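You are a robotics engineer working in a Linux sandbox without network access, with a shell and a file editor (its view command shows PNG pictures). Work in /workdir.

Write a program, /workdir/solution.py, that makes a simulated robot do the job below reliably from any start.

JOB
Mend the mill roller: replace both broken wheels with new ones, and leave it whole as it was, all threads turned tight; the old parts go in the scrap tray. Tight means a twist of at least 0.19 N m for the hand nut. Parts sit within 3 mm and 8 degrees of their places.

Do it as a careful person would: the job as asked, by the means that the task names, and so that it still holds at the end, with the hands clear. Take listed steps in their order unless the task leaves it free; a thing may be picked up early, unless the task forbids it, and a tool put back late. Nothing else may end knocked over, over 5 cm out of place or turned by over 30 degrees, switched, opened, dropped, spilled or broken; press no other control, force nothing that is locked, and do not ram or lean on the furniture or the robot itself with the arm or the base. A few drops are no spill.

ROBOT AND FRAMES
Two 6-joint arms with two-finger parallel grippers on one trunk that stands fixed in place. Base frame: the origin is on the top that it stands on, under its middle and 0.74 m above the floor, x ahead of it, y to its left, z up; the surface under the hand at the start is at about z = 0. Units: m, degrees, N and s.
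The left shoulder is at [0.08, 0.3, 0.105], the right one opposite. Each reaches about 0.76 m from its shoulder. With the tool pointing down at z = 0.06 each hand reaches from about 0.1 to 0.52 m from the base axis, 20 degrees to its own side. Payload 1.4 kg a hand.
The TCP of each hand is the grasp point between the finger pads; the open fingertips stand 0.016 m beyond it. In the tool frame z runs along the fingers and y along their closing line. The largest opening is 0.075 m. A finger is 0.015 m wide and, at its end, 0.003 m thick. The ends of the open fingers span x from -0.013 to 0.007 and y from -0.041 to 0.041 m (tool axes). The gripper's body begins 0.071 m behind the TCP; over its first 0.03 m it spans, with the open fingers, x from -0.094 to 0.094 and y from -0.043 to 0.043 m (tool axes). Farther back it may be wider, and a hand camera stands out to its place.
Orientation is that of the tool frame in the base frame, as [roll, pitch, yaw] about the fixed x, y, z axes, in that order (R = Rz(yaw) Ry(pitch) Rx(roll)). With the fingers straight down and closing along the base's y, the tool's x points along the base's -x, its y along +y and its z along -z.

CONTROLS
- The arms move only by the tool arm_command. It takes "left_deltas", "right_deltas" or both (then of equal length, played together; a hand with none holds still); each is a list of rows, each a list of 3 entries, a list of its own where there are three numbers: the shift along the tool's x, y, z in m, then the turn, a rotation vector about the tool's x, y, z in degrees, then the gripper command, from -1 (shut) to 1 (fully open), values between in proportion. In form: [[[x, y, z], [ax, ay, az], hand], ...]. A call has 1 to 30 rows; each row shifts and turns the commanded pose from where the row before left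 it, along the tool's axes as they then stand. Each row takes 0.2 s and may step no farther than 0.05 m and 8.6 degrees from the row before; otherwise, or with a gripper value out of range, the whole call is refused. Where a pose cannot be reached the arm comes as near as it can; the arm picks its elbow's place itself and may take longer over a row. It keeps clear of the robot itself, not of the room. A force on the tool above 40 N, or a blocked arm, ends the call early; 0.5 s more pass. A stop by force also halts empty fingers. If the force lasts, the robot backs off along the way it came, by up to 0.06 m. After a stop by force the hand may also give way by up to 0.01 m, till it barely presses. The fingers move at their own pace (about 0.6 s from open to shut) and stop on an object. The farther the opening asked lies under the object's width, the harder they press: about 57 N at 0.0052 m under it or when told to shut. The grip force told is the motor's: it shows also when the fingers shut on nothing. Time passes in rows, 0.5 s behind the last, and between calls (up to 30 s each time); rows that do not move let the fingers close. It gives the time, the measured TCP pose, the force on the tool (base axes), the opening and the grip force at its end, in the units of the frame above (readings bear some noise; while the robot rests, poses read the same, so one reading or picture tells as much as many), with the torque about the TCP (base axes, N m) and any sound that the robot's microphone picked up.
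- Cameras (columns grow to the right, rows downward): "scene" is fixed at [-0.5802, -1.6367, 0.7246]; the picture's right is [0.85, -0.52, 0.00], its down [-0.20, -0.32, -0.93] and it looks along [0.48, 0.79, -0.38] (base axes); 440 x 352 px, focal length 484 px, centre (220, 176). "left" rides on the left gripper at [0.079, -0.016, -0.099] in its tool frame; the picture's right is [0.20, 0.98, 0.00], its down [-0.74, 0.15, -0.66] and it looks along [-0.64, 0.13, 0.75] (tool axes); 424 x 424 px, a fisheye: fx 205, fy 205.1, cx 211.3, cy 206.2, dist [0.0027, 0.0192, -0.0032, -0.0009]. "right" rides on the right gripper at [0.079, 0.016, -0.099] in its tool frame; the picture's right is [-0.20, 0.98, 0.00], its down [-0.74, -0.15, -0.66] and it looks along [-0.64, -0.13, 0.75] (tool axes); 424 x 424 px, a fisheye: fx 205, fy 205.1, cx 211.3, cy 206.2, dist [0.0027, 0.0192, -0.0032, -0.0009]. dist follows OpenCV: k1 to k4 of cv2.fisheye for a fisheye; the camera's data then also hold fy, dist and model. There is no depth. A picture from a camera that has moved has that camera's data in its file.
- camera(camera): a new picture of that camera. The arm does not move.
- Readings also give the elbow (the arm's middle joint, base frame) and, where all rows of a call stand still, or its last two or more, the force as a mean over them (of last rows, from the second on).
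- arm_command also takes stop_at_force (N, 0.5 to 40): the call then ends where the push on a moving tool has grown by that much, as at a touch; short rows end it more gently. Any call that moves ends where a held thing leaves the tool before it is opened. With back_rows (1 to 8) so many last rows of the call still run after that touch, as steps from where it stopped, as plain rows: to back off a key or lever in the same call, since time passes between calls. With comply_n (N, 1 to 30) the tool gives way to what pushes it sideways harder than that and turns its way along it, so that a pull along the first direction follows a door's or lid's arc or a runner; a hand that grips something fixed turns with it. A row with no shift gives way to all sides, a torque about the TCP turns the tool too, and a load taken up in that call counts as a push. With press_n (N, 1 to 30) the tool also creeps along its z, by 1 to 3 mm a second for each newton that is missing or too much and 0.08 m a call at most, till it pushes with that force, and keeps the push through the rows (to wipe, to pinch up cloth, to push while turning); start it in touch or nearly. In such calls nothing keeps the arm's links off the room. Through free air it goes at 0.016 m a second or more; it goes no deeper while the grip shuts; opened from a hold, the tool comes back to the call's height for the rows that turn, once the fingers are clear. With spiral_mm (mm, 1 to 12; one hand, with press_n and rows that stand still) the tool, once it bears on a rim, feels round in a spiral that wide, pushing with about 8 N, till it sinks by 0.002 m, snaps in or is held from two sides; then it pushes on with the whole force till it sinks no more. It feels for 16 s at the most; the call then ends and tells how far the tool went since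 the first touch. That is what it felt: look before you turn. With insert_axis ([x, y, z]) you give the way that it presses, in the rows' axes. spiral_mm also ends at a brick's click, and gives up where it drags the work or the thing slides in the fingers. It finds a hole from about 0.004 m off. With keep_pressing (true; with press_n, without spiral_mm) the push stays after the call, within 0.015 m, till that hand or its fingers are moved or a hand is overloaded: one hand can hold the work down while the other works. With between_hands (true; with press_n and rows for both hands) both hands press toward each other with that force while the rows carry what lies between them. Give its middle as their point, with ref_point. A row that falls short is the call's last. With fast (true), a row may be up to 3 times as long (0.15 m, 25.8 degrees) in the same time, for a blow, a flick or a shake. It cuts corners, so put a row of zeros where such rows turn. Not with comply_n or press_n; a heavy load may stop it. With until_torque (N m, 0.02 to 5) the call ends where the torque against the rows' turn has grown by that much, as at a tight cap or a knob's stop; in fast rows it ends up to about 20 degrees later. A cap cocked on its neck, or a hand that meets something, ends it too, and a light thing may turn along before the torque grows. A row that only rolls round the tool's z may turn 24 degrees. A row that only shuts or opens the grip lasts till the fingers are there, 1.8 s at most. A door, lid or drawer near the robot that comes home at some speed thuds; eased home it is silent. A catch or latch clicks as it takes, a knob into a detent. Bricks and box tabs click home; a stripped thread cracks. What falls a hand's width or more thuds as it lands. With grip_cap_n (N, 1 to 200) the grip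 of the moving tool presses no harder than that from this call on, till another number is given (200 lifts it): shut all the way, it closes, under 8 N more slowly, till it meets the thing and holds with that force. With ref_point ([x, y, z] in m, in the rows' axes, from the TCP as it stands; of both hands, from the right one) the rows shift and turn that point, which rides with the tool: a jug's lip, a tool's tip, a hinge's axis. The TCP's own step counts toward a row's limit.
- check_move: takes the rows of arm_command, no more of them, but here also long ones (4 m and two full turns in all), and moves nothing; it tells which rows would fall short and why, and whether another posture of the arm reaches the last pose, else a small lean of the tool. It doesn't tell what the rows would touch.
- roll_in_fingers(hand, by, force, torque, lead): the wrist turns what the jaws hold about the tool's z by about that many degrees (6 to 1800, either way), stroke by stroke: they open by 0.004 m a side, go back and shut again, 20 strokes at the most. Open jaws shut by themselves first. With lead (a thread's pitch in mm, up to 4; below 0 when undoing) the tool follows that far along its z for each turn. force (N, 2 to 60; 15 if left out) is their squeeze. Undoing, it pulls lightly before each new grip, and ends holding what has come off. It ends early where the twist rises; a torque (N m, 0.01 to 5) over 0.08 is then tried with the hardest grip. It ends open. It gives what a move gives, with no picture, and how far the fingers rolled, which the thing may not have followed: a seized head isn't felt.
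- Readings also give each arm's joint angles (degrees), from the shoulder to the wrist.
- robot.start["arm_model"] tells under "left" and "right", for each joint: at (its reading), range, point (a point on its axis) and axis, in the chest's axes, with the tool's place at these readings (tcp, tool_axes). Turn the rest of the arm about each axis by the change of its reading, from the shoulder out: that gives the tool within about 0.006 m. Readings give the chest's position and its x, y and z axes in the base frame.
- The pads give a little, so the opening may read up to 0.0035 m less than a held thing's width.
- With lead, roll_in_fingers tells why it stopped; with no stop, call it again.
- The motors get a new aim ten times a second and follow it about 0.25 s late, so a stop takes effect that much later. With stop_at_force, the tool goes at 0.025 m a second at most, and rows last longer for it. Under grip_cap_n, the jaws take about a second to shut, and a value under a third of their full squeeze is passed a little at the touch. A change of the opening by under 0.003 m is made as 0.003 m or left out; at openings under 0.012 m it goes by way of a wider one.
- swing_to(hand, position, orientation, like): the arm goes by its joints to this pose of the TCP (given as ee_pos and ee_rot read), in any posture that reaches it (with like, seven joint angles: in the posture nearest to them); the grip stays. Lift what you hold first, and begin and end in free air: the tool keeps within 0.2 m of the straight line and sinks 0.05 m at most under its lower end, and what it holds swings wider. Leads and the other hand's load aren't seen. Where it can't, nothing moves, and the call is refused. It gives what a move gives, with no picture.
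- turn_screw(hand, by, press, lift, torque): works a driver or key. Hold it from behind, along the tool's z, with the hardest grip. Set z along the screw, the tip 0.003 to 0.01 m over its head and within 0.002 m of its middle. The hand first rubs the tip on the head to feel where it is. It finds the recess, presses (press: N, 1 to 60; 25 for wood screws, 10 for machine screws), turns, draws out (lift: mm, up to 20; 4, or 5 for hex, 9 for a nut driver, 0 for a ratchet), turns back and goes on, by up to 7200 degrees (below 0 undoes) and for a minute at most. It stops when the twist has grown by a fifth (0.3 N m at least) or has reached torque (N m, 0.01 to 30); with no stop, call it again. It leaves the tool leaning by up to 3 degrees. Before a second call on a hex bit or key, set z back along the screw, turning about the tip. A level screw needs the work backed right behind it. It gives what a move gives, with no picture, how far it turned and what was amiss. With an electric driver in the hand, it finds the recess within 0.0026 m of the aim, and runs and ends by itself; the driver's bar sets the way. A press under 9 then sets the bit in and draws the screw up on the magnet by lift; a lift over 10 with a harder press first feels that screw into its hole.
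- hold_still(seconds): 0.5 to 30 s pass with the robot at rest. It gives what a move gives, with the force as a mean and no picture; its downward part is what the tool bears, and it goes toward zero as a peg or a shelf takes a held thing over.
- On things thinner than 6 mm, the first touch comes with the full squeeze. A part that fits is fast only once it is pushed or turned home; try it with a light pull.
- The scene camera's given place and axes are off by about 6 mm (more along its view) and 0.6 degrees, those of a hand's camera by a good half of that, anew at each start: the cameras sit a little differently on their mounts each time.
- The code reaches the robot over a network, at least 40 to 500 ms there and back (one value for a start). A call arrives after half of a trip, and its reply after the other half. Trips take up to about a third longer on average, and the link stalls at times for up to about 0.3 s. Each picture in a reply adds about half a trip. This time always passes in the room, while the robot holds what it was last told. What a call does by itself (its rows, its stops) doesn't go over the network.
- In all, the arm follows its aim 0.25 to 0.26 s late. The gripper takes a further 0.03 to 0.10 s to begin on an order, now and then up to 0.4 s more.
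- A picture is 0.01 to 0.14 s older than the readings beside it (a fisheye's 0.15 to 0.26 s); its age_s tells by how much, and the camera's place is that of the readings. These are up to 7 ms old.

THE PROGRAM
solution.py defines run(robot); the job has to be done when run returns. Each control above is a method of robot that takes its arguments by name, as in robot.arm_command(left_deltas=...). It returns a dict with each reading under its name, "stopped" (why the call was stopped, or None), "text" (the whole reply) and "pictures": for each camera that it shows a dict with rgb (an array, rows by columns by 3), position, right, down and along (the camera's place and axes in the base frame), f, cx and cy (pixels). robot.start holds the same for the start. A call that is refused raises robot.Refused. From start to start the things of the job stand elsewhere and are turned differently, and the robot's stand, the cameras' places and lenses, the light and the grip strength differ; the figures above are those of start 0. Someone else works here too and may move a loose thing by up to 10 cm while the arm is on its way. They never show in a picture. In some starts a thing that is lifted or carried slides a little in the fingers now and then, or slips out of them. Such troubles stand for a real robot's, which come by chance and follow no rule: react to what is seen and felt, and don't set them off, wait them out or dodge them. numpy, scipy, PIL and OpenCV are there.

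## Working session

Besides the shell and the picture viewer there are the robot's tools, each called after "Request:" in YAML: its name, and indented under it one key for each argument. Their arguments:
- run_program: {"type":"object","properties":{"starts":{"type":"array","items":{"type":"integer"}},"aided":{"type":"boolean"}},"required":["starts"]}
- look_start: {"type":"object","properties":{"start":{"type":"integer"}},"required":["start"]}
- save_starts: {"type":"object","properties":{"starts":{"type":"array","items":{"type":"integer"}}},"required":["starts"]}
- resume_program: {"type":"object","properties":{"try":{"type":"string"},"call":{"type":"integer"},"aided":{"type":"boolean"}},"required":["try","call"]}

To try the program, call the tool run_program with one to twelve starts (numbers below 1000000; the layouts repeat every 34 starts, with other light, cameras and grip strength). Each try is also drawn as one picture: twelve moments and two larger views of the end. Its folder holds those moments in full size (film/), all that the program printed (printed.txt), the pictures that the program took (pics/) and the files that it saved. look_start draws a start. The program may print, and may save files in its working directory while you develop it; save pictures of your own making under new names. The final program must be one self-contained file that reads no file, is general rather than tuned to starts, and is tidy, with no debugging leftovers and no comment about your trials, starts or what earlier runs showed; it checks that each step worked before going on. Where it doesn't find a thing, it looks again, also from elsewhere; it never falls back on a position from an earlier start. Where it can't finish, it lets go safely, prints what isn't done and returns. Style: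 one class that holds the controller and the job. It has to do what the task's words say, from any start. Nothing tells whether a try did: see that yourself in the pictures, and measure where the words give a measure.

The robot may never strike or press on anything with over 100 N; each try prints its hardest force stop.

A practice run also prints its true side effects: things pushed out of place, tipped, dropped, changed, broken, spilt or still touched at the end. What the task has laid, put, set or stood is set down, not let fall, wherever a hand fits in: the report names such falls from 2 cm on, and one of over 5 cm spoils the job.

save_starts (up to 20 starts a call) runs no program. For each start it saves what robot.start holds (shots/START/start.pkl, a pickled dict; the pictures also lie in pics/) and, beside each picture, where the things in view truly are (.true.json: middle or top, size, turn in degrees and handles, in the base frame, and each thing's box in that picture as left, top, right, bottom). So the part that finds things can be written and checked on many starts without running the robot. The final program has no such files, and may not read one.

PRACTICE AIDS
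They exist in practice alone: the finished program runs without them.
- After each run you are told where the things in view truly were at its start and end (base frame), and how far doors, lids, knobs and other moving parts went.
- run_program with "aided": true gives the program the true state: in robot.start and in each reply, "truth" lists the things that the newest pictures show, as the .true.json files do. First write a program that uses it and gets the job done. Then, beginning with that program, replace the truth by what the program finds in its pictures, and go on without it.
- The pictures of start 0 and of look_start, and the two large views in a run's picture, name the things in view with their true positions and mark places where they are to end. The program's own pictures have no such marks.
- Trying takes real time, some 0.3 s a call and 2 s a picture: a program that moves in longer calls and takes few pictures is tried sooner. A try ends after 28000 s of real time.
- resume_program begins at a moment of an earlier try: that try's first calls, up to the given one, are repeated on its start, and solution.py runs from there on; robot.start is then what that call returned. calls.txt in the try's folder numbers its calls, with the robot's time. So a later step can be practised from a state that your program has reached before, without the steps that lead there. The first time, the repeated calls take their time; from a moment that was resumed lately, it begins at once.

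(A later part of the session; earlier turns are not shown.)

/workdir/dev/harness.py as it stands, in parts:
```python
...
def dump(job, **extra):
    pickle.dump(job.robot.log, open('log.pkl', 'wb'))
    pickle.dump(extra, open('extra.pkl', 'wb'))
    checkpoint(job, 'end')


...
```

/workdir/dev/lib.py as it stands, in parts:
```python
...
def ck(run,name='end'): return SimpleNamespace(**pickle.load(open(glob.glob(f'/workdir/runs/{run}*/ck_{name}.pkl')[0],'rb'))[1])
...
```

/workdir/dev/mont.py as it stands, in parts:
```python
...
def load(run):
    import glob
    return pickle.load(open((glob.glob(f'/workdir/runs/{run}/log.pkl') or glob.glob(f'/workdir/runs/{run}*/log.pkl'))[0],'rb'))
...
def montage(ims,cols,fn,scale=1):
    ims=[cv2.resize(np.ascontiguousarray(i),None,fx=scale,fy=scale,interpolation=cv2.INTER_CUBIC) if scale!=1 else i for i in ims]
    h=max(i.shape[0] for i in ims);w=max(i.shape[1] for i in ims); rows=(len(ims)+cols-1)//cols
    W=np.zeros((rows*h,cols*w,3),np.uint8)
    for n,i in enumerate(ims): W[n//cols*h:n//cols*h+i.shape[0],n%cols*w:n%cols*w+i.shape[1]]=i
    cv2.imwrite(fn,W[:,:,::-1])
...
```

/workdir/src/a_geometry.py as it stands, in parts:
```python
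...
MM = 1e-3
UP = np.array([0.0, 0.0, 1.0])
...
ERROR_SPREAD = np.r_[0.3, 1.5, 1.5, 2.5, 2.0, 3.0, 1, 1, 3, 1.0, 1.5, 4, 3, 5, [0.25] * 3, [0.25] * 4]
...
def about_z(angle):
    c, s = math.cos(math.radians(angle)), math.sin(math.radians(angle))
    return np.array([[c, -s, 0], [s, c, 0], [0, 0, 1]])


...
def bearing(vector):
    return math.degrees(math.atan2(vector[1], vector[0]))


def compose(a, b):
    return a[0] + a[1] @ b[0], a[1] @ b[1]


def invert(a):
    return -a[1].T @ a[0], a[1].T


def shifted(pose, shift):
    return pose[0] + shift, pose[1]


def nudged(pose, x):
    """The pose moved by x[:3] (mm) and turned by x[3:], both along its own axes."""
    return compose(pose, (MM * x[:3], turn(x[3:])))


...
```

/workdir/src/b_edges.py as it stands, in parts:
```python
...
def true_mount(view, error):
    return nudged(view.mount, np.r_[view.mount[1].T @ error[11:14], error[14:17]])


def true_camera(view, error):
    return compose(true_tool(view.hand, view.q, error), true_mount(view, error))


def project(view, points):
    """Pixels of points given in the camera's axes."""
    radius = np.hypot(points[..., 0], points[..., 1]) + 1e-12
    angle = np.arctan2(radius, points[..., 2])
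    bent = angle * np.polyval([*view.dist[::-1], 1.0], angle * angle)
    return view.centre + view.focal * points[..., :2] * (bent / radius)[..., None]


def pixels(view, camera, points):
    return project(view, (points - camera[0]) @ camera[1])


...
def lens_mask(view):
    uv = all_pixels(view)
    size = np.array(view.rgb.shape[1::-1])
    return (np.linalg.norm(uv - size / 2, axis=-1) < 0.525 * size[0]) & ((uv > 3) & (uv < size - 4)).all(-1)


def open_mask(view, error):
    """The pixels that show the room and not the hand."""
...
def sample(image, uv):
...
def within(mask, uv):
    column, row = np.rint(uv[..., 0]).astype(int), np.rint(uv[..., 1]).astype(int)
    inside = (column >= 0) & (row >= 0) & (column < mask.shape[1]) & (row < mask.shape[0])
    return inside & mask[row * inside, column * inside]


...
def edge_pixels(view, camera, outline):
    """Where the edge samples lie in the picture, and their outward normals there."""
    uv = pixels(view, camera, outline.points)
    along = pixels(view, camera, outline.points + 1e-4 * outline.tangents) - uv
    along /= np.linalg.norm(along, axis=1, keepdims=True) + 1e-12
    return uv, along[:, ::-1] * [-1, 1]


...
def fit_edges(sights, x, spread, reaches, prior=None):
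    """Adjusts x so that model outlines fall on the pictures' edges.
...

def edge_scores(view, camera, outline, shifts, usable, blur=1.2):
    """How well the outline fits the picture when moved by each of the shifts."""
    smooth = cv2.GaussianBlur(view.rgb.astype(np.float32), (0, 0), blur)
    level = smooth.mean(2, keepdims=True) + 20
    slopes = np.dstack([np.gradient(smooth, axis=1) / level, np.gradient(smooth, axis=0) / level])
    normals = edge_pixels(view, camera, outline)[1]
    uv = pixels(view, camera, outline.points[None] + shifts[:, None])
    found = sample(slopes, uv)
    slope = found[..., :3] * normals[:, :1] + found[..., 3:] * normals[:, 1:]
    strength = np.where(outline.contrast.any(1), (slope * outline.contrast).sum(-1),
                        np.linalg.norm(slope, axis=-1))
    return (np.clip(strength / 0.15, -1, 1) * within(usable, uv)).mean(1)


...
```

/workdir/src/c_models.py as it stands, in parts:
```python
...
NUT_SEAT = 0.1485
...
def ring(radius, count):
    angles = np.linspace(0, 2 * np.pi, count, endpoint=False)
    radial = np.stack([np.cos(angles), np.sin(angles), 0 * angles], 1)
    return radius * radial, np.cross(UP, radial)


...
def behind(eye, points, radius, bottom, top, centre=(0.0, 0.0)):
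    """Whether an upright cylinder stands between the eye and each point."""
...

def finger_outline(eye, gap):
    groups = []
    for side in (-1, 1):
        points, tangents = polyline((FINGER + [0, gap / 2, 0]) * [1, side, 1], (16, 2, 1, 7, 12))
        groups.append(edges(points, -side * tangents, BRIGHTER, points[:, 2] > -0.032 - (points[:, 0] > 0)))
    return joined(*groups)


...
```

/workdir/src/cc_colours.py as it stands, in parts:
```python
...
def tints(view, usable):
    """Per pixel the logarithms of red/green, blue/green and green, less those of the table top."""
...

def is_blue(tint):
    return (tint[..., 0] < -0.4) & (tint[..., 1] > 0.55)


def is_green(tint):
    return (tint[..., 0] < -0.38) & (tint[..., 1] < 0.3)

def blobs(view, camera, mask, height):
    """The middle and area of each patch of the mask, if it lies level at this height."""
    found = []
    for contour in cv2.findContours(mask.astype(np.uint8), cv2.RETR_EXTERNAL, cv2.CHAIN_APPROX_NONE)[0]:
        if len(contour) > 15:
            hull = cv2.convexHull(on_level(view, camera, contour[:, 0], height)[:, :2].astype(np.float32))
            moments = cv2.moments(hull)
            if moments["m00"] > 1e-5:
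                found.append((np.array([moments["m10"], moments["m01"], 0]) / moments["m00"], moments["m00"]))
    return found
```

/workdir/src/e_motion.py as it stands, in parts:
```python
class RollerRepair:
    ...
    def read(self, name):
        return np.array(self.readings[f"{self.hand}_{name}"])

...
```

View /workdir/pics/a.png

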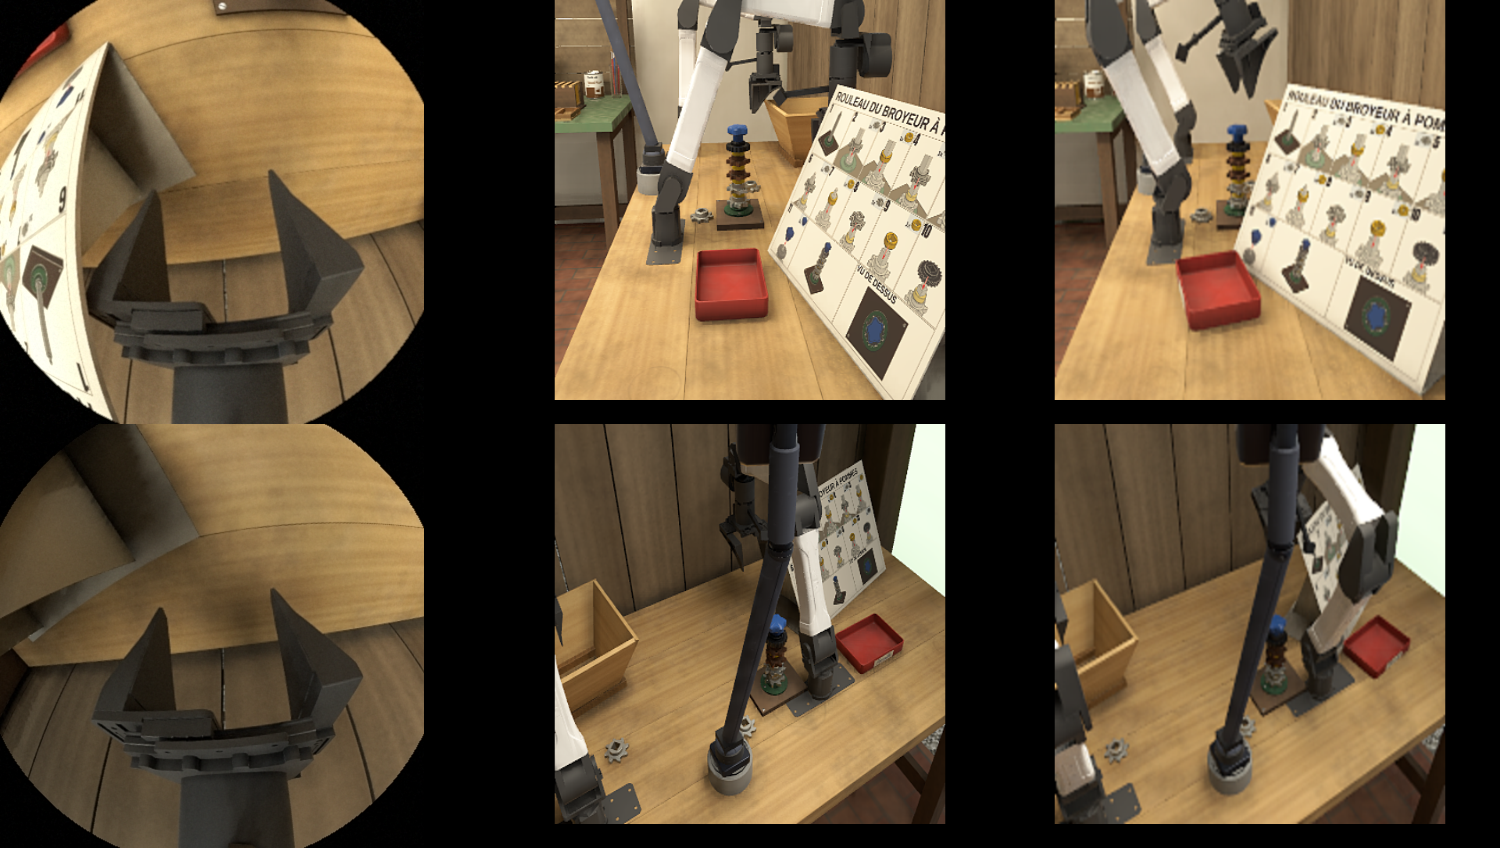

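```bash
cd /workdir && python3 - <<'EOF'
s=open('src/b_edges.py').read()
old=s[s.index("def edge_scores("):]
new='''def fit_pose(view, camera, outline, pose, spread, usable, reaches=(3, 2, 2)):
    """Refines the pose of one thing in one picture."""
    fit = fit_edges([(view, lambda x: compose(invert(nudged(pose, x)), camera), outline, usable)],
                    np.zeros(6), spread, reaches)
    fit.pose = nudged(pose, fit.x)
    return fit


def search_pose(view, camera, outline, pose, shifts, turns, usable, blur=1.2):
    """Of all these turns about the thing's z and shifts, the pose whose outline fits best."""
    smooth = cv2.GaussianBlur(view.rgb.astype(np.float32), (0, 0), blur)
    level = smooth.mean(2, keepdims=True) + 20
    slopes = np.dstack([np.gradient(smooth, axis=1) / level, np.gradient(smooth, axis=0) / level])
    results = []
    for angle in turns:
        turned = pose[0], pose[1] @ about_z(angle)
        local = compose(invert(turned), camera)
        model = outline(local[0])
        normals = edge_pixels(view, local, model)[1]
        uv = pixels(view, local, model.points[None] + shifts[:, None])
        found = sample(slopes, uv)
        slope = found[..., :3] * normals[:, :1] + found[..., 3:] * normals[:, 1:]
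        strength = np.where(model.contrast.any(1), (slope * model.contrast).sum(-1), np.linalg.norm(slope, axis=-1))
        scores = (np.clip(strength / 0.15, -1, 1) * within(usable, uv)).mean(1)
        results.append((scores.max(), shifted(turned, turned[1] @ shifts[scores.argmax()])))
    return max(results, key=lambda result: result[0])[1]


def grid(*axes):
    return np.stack(np.meshgrid(*axes, indexing="ij"), -1).reshape(-1, len(axes))


def around(span, step):
    return step * np.arange(-round(span / step), round(span / step) + 1)
'''
s=s.replace(old,new)
open('src/b_edges.py','w').write(s)

s=open('src/cc_colours.py').read()
old=s[s.index("def is_blue("):s.index("def blobs(")]
new='''def is_blue(tint):
    return tint[..., 1] - tint[..., 0] > 0.85


'''
s=s.replace(old,new)
open('src/cc_colours.py','w').write(s)
EOF
cat > src/cd_calibration.py <<'EOF'


# ---------------------------------------------------------------- calibration

def level_pose(point, yaw=0.0, height=0.0):
    return np.array([point[0], point[1], height]), about_z(yaw)


def seated_nuts(view, error):
    """The poses of knobs that are seen at the height of the roller's hand nut."""
    camera, usable = true_camera(view, error), open_mask(view, error)
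    for middle, area in blobs(view, camera, usable & is_blue(tints(view, usable)), NUT_SEAT + 0.022):
        if 8e-4 < area < 45e-4:
            shifts = MM * grid(around(9, 1.5), around(9, 1.5), around(15, 7.5))
            pose = search_pose(view, camera, nut_outline, level_pose(middle, 0, NUT_SEAT), shifts, around(36, 6), usable)
            fit = fit_pose(view, camera, nut_outline, pose, [5, 5, 10, 2, 2, 5], usable)
            if fit.share > 0.6 and fit.good > 25:
                yield fit.pose


def mount_error(views):
    """How the camera truly sits, from the open fingers, which stand alike in all the views."""
    view = SimpleNamespace(**{**vars(views[0]), "rgb": np.median([view.rgb for view in views], axis=0)})
    shifts = MM * grid(around(9, 1), around(9, 1), around(18, 3))
    seen = search_pose(view, view.mount, finger_outline, level_pose((0, 0)), shifts, [0], lens_mask(view))
    sight = (view, lambda x: true_mount(view, x), finger_outline, lens_mask(view))
    error = 0 * ERROR_SPREAD
    error[11:14] = -seen[0] / MM
    return fit_edges([sight], error, ERROR_SPREAD, (3, 2, 2), 0 * error).x, sight


def calibration(views):
    """The arm's errors, the roller's pose and the nut's yaw, or None if the views don't bear them out."""
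    error, finger_sight = mount_error(views)
    nut = next(seated_nuts(views[0], error), None)
    if nut is None:
        return None
    masks = [open_mask(view, error) for view in views]
    shifts = MM * grid(around(24, 4), around(24, 4), around(12, 12))
    stand = search_pose(views[0], true_camera(views[0], error), stand_outline, level_pose(nut[0]), shifts,
                        around(88, 4), masks[0], blur=2)

    def stand_at(x):
        return nudged(level_pose(stand[0], bearing(stand[1][:, 0])), np.r_[x[21:24], 0, 0, x[24]])

    def nut_at(x):
        return compose(stand_at(x), (MM * x[25:28] + NUT_SEAT * UP, about_z(x[28])))

    def sights(place, outline, count):
        return [(view, lambda x, view=view: compose(invert(place(x)), true_camera(view, x)), outline, mask)
                for view, mask in zip(views[:count], masks)]

    x = np.r_[error, 0, 0, stand[0][2] / MM, np.zeros(5)]
    offset = compose(invert(nut_at(x)), nut)
    x[25:] = *(offset[0] / MM), bearing(offset[1][:, 0])
    prior = np.r_[np.zeros(28), x[28]]
    spread = np.r_[ERROR_SPREAD, 50, 50, 0.1, 10, 0.1, 0.1, 0.1, 10]
    for count, reaches in ((1, (6, 5, 3)), (4, (8, 6, 4)), (len(views), (8, 5, 3, 2))):
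        fit = fit_edges([finger_sight, *sights(stand_at, stand_outline, count), *sights(nut_at, nut_outline, count)],
                        x, spread, reaches, prior)
        x = fit.x
    return SimpleNamespace(error=x[:21], stand=level_pose(stand_at(x)[0], bearing(stand_at(x)[1][:, 0])), nut=nut_at(x), fit=fit)
EOF
sed -i 's/def finger_outline(eye, gap):/def finger_outline(eye):/; s/(FINGER + \[0, gap \/ 2, 0\]) \* \[1, side, 1\], (16/(FINGER + [0, FULL_GAP \/ 2, 0]) * [1, side, 1], (16/' src/c_models.py
cat > dev/k1.py <<'EOF'
from lib import *
import time
TR={0:(.225,-.2),41:(.125,-.2),12:(.225,-.15),25:(.225,-.2),32:(.225,-.2),18:(.225,-.2)}
for s in (0,2,41,12,25,32,17,18):
    J=ck('018_start%d'%s)
    t=time.time(); print(s,[[(p[0]/MM).round() for p in seated_nuts(v,np.zeros(21))] for v,_,_ in J.seen],round(time.time()-t,1))
    if s in TR:
        V=[J.views[i] for i in (0,1,4,3,2,5,6,7,8)]
        t=time.time(); c=calibration(V); print('  ',(c.stand[0][:2]-TR[s])/MM,round(bearing(c.stand[1][:,0]),2),round(bearing(c.nut[1][:,0]),1),{k:round(float(v),2) for k,v in c.fit.shares.items()},round(time.time()-t,1)); print('  ',c.error.round(1))
        pickle.dump((c.error,c.stand),open(f'cal{s}.pkl','wb'))
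EOF
cd dev && python3 k1.py
```

```text
0 [[array([ 225., -215.,  128.])], [], [array([ 246., -214.,  133.])]] 0.6
   [14.3045  2.3667] -90.25 -36.0 {'': 0.96, 'plate': 0.88, 'flange': 0.97, 'nut': 0.87} 1.9
   [ 0.  -1.  -0.4 -3.8  0.   3.9 -0.  -0.   5.4 -0.1  0.1  2.8  5.4 -5.  -0.  -0.   0.1 -0.1 -0.  -0.1 -0.5]
2 [[], [array([187., 164., 141.])], [], [], [], [], [array([  215., -1157.,   163.])], []] 1.1
41 [[array([ 117., -197.,  144.])], [], [array([ 115., -202.,  143.])], [array([ 125., -223.,  150.])]] 0.7
   [-5.3384 -2.4335] 89.69 -36.2 {'': 0.99, 'plate': 0.85, 'flange': 0.97, 'nut': 0.86} 1.9
   [ 0.  -0.  -0.   0.2  0.8  0.1 -0.  -0.   1.4  0.1 -1.1 -2.  -2.5 -1.8 -0.6  0.  -0.1  0.2 -0.2 -0.5 -0.5]
12 [[]] 0.2
   [10.3089  3.3747] -90.04 -36.1 {'': 0.99, 'plate': 0.94, 'flange': 1.0, 'nut': 0.9} 2.0
   [-0.   0.1 -0.  -4.  -0.6  3.1  0.  -0.   6.9  0.  -1.1  1.7  3.6 -1.3 -0.4  0.2  0.5 -0.3  0.3 -0.2 -0.6]
25 [[array([ 221., -209.,  134.])], [], [array([ 231., -215.,  137.])]] 0.5
   [5.4945 1.9244] 89.74 -36.2 {'': 0.95, 'plate': 0.94, 'flange': 0.99, 'nut': 0.84} 2.0
   [ 0.   0.1 -0.7 -1.7 -1.3  0.3 -0.   0.   2.6 -0.  -0.9  0.1 -1.6 -0.1 -0.6  0.2  0.3  0.1 -0.2 -0.1 -0.3]
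32 [[array([ 228., -208.,  134.])]] 0.2
   [-4.6056  2.8936] -89.82 -35.8 {'': 0.99, 'plate': 0.97, 'flange': 0.99, 'nut': 0.91} 2.0
   [-0.   0.4 -0.6  0.1 -0.9  2.8 -0.  -0.   1.   0.  -1.3  2.9  2.3 -8.8 -0.2  0.2  0.1  0.5 -0.2 -0.3 -0.5]
17 [[], [array([196., 156., 139.])], [], [array([190., 164., 136.])], [], [array([190., 174., 137.])], [], []] 1.3
18 [[array([ 215., -204.,  144.])]] 0.2
   [ 0.3917 -1.8013] 89.65 -36.5 {'': 0.99, 'plate': 0.95, 'flange': 0.98, 'nut': 0.88} 1.9
   [ 0.  -0.1 -0.8 -0.5  0.3 -0.9  0.   0.   1.9  0.1 -0.7 -3.1  0.7  5.6 -0.4  0.1  0.1  0.1 -0.  -0.3 -0.2]
```

```bash
cd /workdir/dev && cat > c3.py <<'EOF'
from lib import *
ims=[]
X,Y=np.arange(-0.12,0.66,0.004),np.arange(-0.7,0.45,0.004)
P=grid(X,Y,[0.0])
for s in (0,41,12,25,32,18):
    J=ck('018_start%d'%s); e,S=pickle.load(open(f'cal{s}.pkl','rb'))
    acc=np.zeros((len(P),3)); W=np.zeros(len(P)); rgb=acc.copy()
    for v in J.more+[J.views[2],J.views[5]]:
        c=true_camera(v,e); u=open_mask(v,e); t=tints(v,u); uv=pixels(v,c,P)
        w=within(u,uv)&~behind(c[0],P,0.034,0,0.18,S[0][:2])
        acc+=sample(t,uv)*w[:,None]; W+=w; rgb+=sample(v.rgb,uv)*w[:,None]
    sh=lambda a:a.reshape(len(X),len(Y),-1)[::-1,::-1]
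    t=sh(acc/np.maximum(W,1)[:,None]); ims.append(sh(rgb/np.maximum(W,1)[:,None]).astype(np.uint8))
    for a,sc in ((t[...,1],0.3),(t[...,0]-t[...,1],0.4),(t[...,2],1)):
        ims.append(cv2.applyColorMap(np.clip(128+a/sc*128,0,255).astype(np.uint8),cv2.COLORMAP_JET)[:,:,::-1]*(sh(W)>0))
montage(ims,4,'../pics/a.png',1.25)
EOF
python3 c3.py
```

```text
(no output)
```

View /workdir/pics/a.png

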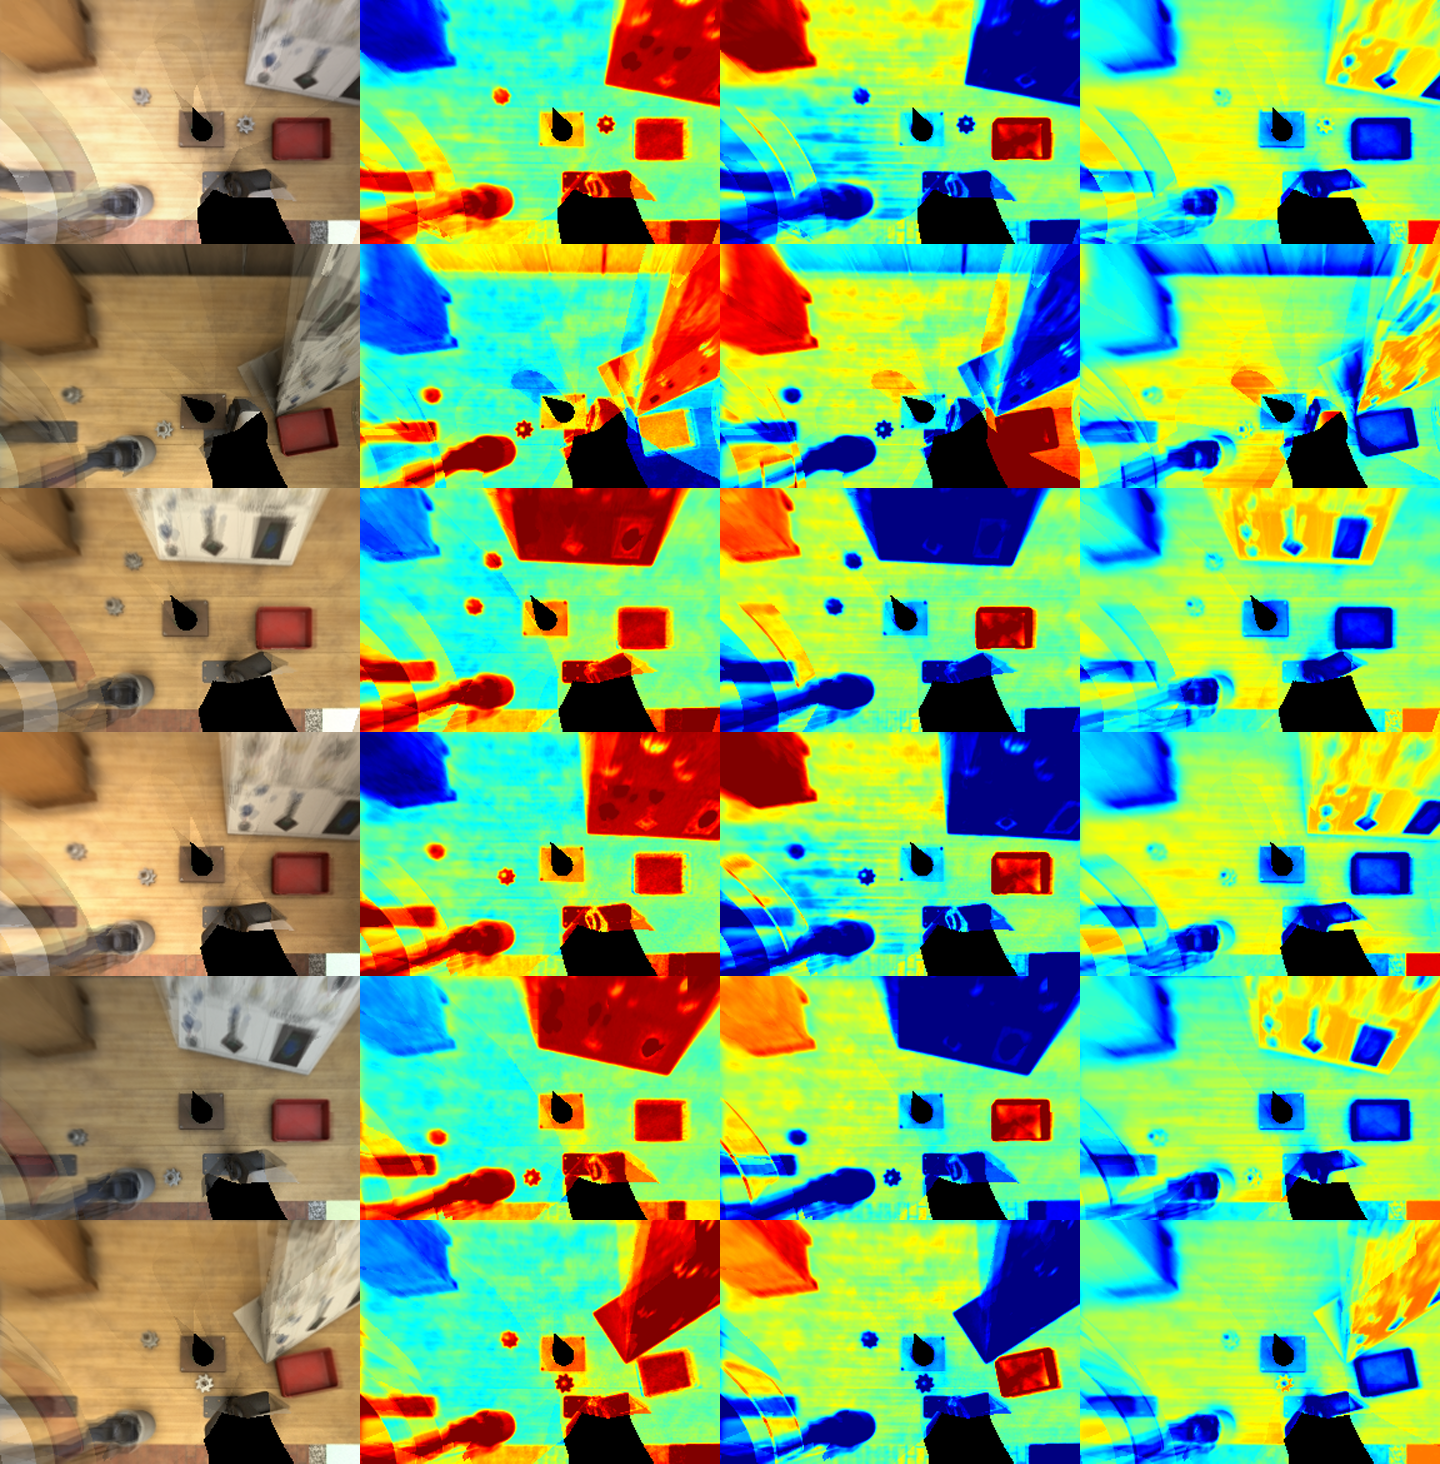

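```bash
cd /workdir && sed -i 's/    angle = np.arctan2(radius, points\[..., 2\])/    angle = np.minimum(np.arctan2(radius, points[..., 2]), 1.4)/' src/b_edges.py && cd dev && cat > c4.py <<'EOF'
from lib import *
for s in (0,41,12,25,32,18):
    J=ck('018_start%d'%s); e,S=pickle.load(open(f'cal{s}.pkl','rb'))
    P=S[0]+np.r_[ring(0.11,60)[0],ring(0.13,60)[0]]; out=[]
    for v in J.views+J.more:
        c=true_camera(v,e); u=open_mask(v,e); uv=pixels(v,c,P); w=within(u,uv)
        r=sample(cv2.GaussianBlur(v.rgb.astype(np.float32),(0,0),1)+8,uv)[w]
        if w.sum()>20: out.append(np.median(np.log(np.c_[r[:,0]/r[:,1],r[:,2]/r[:,1],r[:,1]]),0))
    print(s); print(np.array(out).T.round(2))
EOF
python3 c4.py
```

```text
0
[[ 0.16  0.17  0.17  0.15  0.19  0.19  0.19  0.17  0.16  0.13  0.11  0.17  0.16  0.19]
 [-0.29 -0.28 -0.29 -0.29 -0.3  -0.3  -0.32 -0.29 -0.28 -0.28 -0.28 -0.3  -0.29 -0.32]
 [ 5.28  5.3   5.29  5.27  5.01  5.    4.97  5.33  5.3   5.38  5.46  5.34  5.2   4.79]]
41
[[ 0.19  0.19  0.19  0.19  0.19  0.19  0.2   0.19  0.19  0.18  0.18  0.19  0.2   0.22]
 [-0.42 -0.41 -0.41 -0.42 -0.39 -0.39 -0.42 -0.42 -0.41 -0.41 -0.4  -0.41 -0.42 -0.42]
 [ 4.94  5.04  5.01  4.99  4.89  4.78  4.83  4.91  5.03  5.13  5.02  4.94  4.82  4.61]]
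12
[[ 0.21  0.21  0.21  0.21  0.21  0.21  0.22  0.22  0.22  0.21  0.22  0.22  0.22  0.21]
 [-0.42 -0.43 -0.42 -0.43 -0.42 -0.42 -0.44 -0.44 -0.44 -0.45 -0.43 -0.43 -0.43 -0.44]
 [ 5.11  5.04  5.01  5.16  5.05  5.13  5.12  5.09  5.11  5.13  5.1   5.03  5.18  5.13]]
25
[[ 0.24  0.23  0.23  0.23  0.24  0.24  0.26  0.23  0.23  0.19  0.2   0.23  0.24  0.26  0.26]
 [-0.42 -0.42 -0.41 -0.42 -0.43 -0.42 -0.43 -0.42 -0.42 -0.4  -0.41 -0.42 -0.43 -0.42 -0.44]
 [ 5.24  5.18  5.19  5.21  4.95  5.05  4.9   5.31  5.27  5.37  5.35  5.28  5.14  4.83  4.87]]
32
[[ 0.13  0.13  0.13  0.13  0.13  0.13  0.14  0.14  0.13  0.13  0.13  0.13  0.13  0.13  0.13]
 [-0.29 -0.29 -0.29 -0.29 -0.28 -0.28 -0.29 -0.3  -0.3  -0.32 -0.3  -0.29 -0.29 -0.28 -0.29]
 [ 4.88  5.03  4.94  5.    4.92  4.95  4.85  4.92  4.94  4.91  4.97  4.88  4.92  4.81  4.91]]
18
[[ 0.23  0.22  0.22  0.23  0.23  0.23  0.25  0.23  0.23  0.23  0.23  0.23  0.23  0.25  0.25]
 [-0.47 -0.47 -0.46 -0.47 -0.47 -0.46 -0.48 -0.48 -0.48 -0.48 -0.47 -0.48 -0.48 -0.46 -0.48]
 [ 5.08  5.06  5.09  5.04  4.89  4.86  4.8   5.05  5.13  5.23  5.22  5.16  5.    4.82  4.74]]
```

```bash
cd /workdir && cut -c1-150 runs/016_start1/printed.txt | tail -42; cut -c1-150 runs/015_start1/printed.txt | tail -16; cut -c1-130 runs/010_start1/printed.txt | tail -6; python3 - <<'EOF'
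import pickle
L=pickle.load(open('runs/016_start1/log.pkl','rb'))
print([d['text'] for d in L if d.get('stopped')][0][-900:]); print([d['stopped'] for d in L if d.get('stopped')])
print(L[3].keys())
EOF
```

```text
0 from 62 by 71.3 z 149.2 p [ 224.71 -200.4   167.96] F [2.5 1.7 0.9] T [-0.24 -0.06  0.08] gap 47.4 g 26.6  
1 from 62 by 70.5 z 148.9 p [ 225.44 -200.51  168.29] F [-0.9 -2.4  0.4] T [ 0.17 -0.02  0.2 ] gap 47.4 g 26.4  
2 from 64 by 8.0 z 148.9 p [ 225.98 -200.    167.71] F [-3.3 -0.4  0.1] T [ 0.09 -0.28 -0.26] gap 47.4 g 27.3 stopped in row 3 (right hand): the torqu
ck stop 888
54.5 [0.07 0.08 0.22] []
50.9 [0.12 0.23 0.33] []
47.1 [0.   0.1  0.38] []
43.4 [-0.05 -0.32  0.39] []
41.6 [-0.01  0.05  0.75] []
35.8 [-0.03 -0.2   0.43] []
30.6 [-0.03  0.12  0.25] []
27.1 [-0.21  0.    0.35] []
26.0 [-0.16  0.09  0.82] []
24.3 [0.15 0.03 1.23] []
21.5 [0.04 0.07 1.36] []
16.3 [-0.09  0.01  1.2 ] []
10.0 [0.06 0.23 0.77] []
4.4 [0.13 0.13 0.57] []
2.2 [-0.24  0.2   0.83] []
2.1 [0.45 0.73 1.6 ] []
1.6 [-0.16  0.63  2.12] []
-7.2 [0.66 0.58 1.33] []
-10.1 [0.81 0.55 1.5 ] []
-10.7 [0.29 0.68 2.12] []
-26.4 [ 0.02 -0.05  0.02] []
-28.9 [-0.08  0.    0.18] []
-32.6 [-0.18 -0.06  0.26] []
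-34.6 [-0.15 -0.01  0.65] []
ck end 913
-40.9 [-0.06 -0.13  0.07] [-0.43 -0.5   0.14] 0.047 []
-43.6 [-0.58  0.17  0.09] [0.78 1.25 1.45] 0.047 []
-46.8 [-0.09 -0.07  0.09] [-1.15 -1.65  0.19] 0.047 []
-49.3 [-0.19  0.1   0.08] [0.98 1.01 2.05] 0.047 []
-52.6 [-0.22  0.08  0.09] [0.36 0.32 0.79] 0.047 []
-56.1 [ 0.58 -0.44  0.08] [-2.79 -2.79 -0.04] 0.047 []
-58.5 [-0.33  0.09  0.09] [-0.86  1.71  0.44] 0.047 []
-62.0 [ 0.36 -0.27 -0.04] [-2.89 -3.21  0.15] 0.047 []
-64.4 [-0.41  0.37  0.07] [ 0.   -0.25 -0.21] 0.047 []
-67.9 [ 0.1  -0.02  0.08] [-1.08 -1.22  0.02] 0.047 []
-70.5 [-0.58  0.43  0.1 ] [ 0.41  1.79 -0.1 ] 0.047 []
-73.9 [ 0.62 -0.6   0.08] [-1.55 -2.32 -0.61] 0.047 []
-76.6 [-0.21  0.19  0.03] [1.51 0.42 0.81] 0.047 []
-79.7 [-0.08  0.11  0.06] [1.84 1.22 0.02] 0.047 []
-82.3 [-0.53  0.6   0.07] [3.85 3.1  2.4 ] 0.047 []
ck end 871
55 gap 9.4 z [167.91 167.78 168.61] turn 70.7 T -0.22 [ -1.83   0.53 -17.61] 
56 gap 9.4 z [167.99 168.08 169.11] turn 70.4 T -0.22 [  0.13   0.55 -16.57] 
57 gap 9.4 z [167.8  168.21 169.06] turn 70.5 T -0.2 [ -1.38   1.7  -15.39] 
58 gap 9.4 z [167.59 167.98 168.61] turn 70.3 T -0.23 [ -0.82  -0.61 -21.05] 
59 gap 9.4 z [168.6  168.17 169.01] turn 70.5 T -0.19 [ -1.85   0.49 -16.61] 
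ck end 472
time_s: 1453.8
left_ee_pos: [0.307, 0.2972, 0.136]
left_ee_rot: [-179.6, 0.0, -179.8]
left_force: [0.3, -0.2, 0.9]
left_ft_torque: [-0.01, -0.01, 0.02]
left_finger_gap: 0.075
left_grasp_force: 0.1
left_joint angles: [0.3, 4.1, 0.0, 97.9, 78.1, 89.6, 0.5]
left_elbow: [0.0989, 0.2999, 0.368]
right_ee_pos: [0.2271, -0.1977, 0.1677]
right_ee_rot: [179.4, 15.5, -92.0]
right_force: [-3.3, -0.4, 0.1]
right_ft_torque: [0.09, -0.28, -0.26]
right_finger_gap: 0.0474
right_grasp_force: 27.3
right_joint angles: [30.7, -17.6, 0.0, 108.4, 81.2, 76.7, -56.5]
right_elbow: [0.0087, -0.331, 0.357]
right joints allow a turn about the tool's z of: [200.0, -60.0]
chest position: [-0.0, 0.0001, 0.1049]
chest axes: [[1.0, 0.0, 0.0], [0.0, 1.0, 0.0], [0.0, 0.0, 1.0]]
stopped in row 3 (right hand): the torque grew by the amount asked; the commanded pose is now the measured one
['stopped in row 3 (right hand): the torque grew by the amount asked; the commanded pose is now the measured one', 'stopped in row 3 (right hand): the held thing left the tool; the commanded pose is now the measured one']
dict_keys(['stopped', 'text', 'time_s', 'left_ee_pos', 'left_ee_rot', 'left_force', 'left_ft_torque', 'left_finger_gap', 'left_grasp_force', 'left_joint angles', 'left_elbow', 'right_ee_pos', 'right_ee_rot', 'right_force', 'right_ft_torque', 'right_finger_gap', 'right_grasp_force', 'right_joint angles', 'right_elbow', "right joints allow a turn about the tool's z of", 'chest position', 'chest axes', 'truth', 'pictures', 'call', 'n'])
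```

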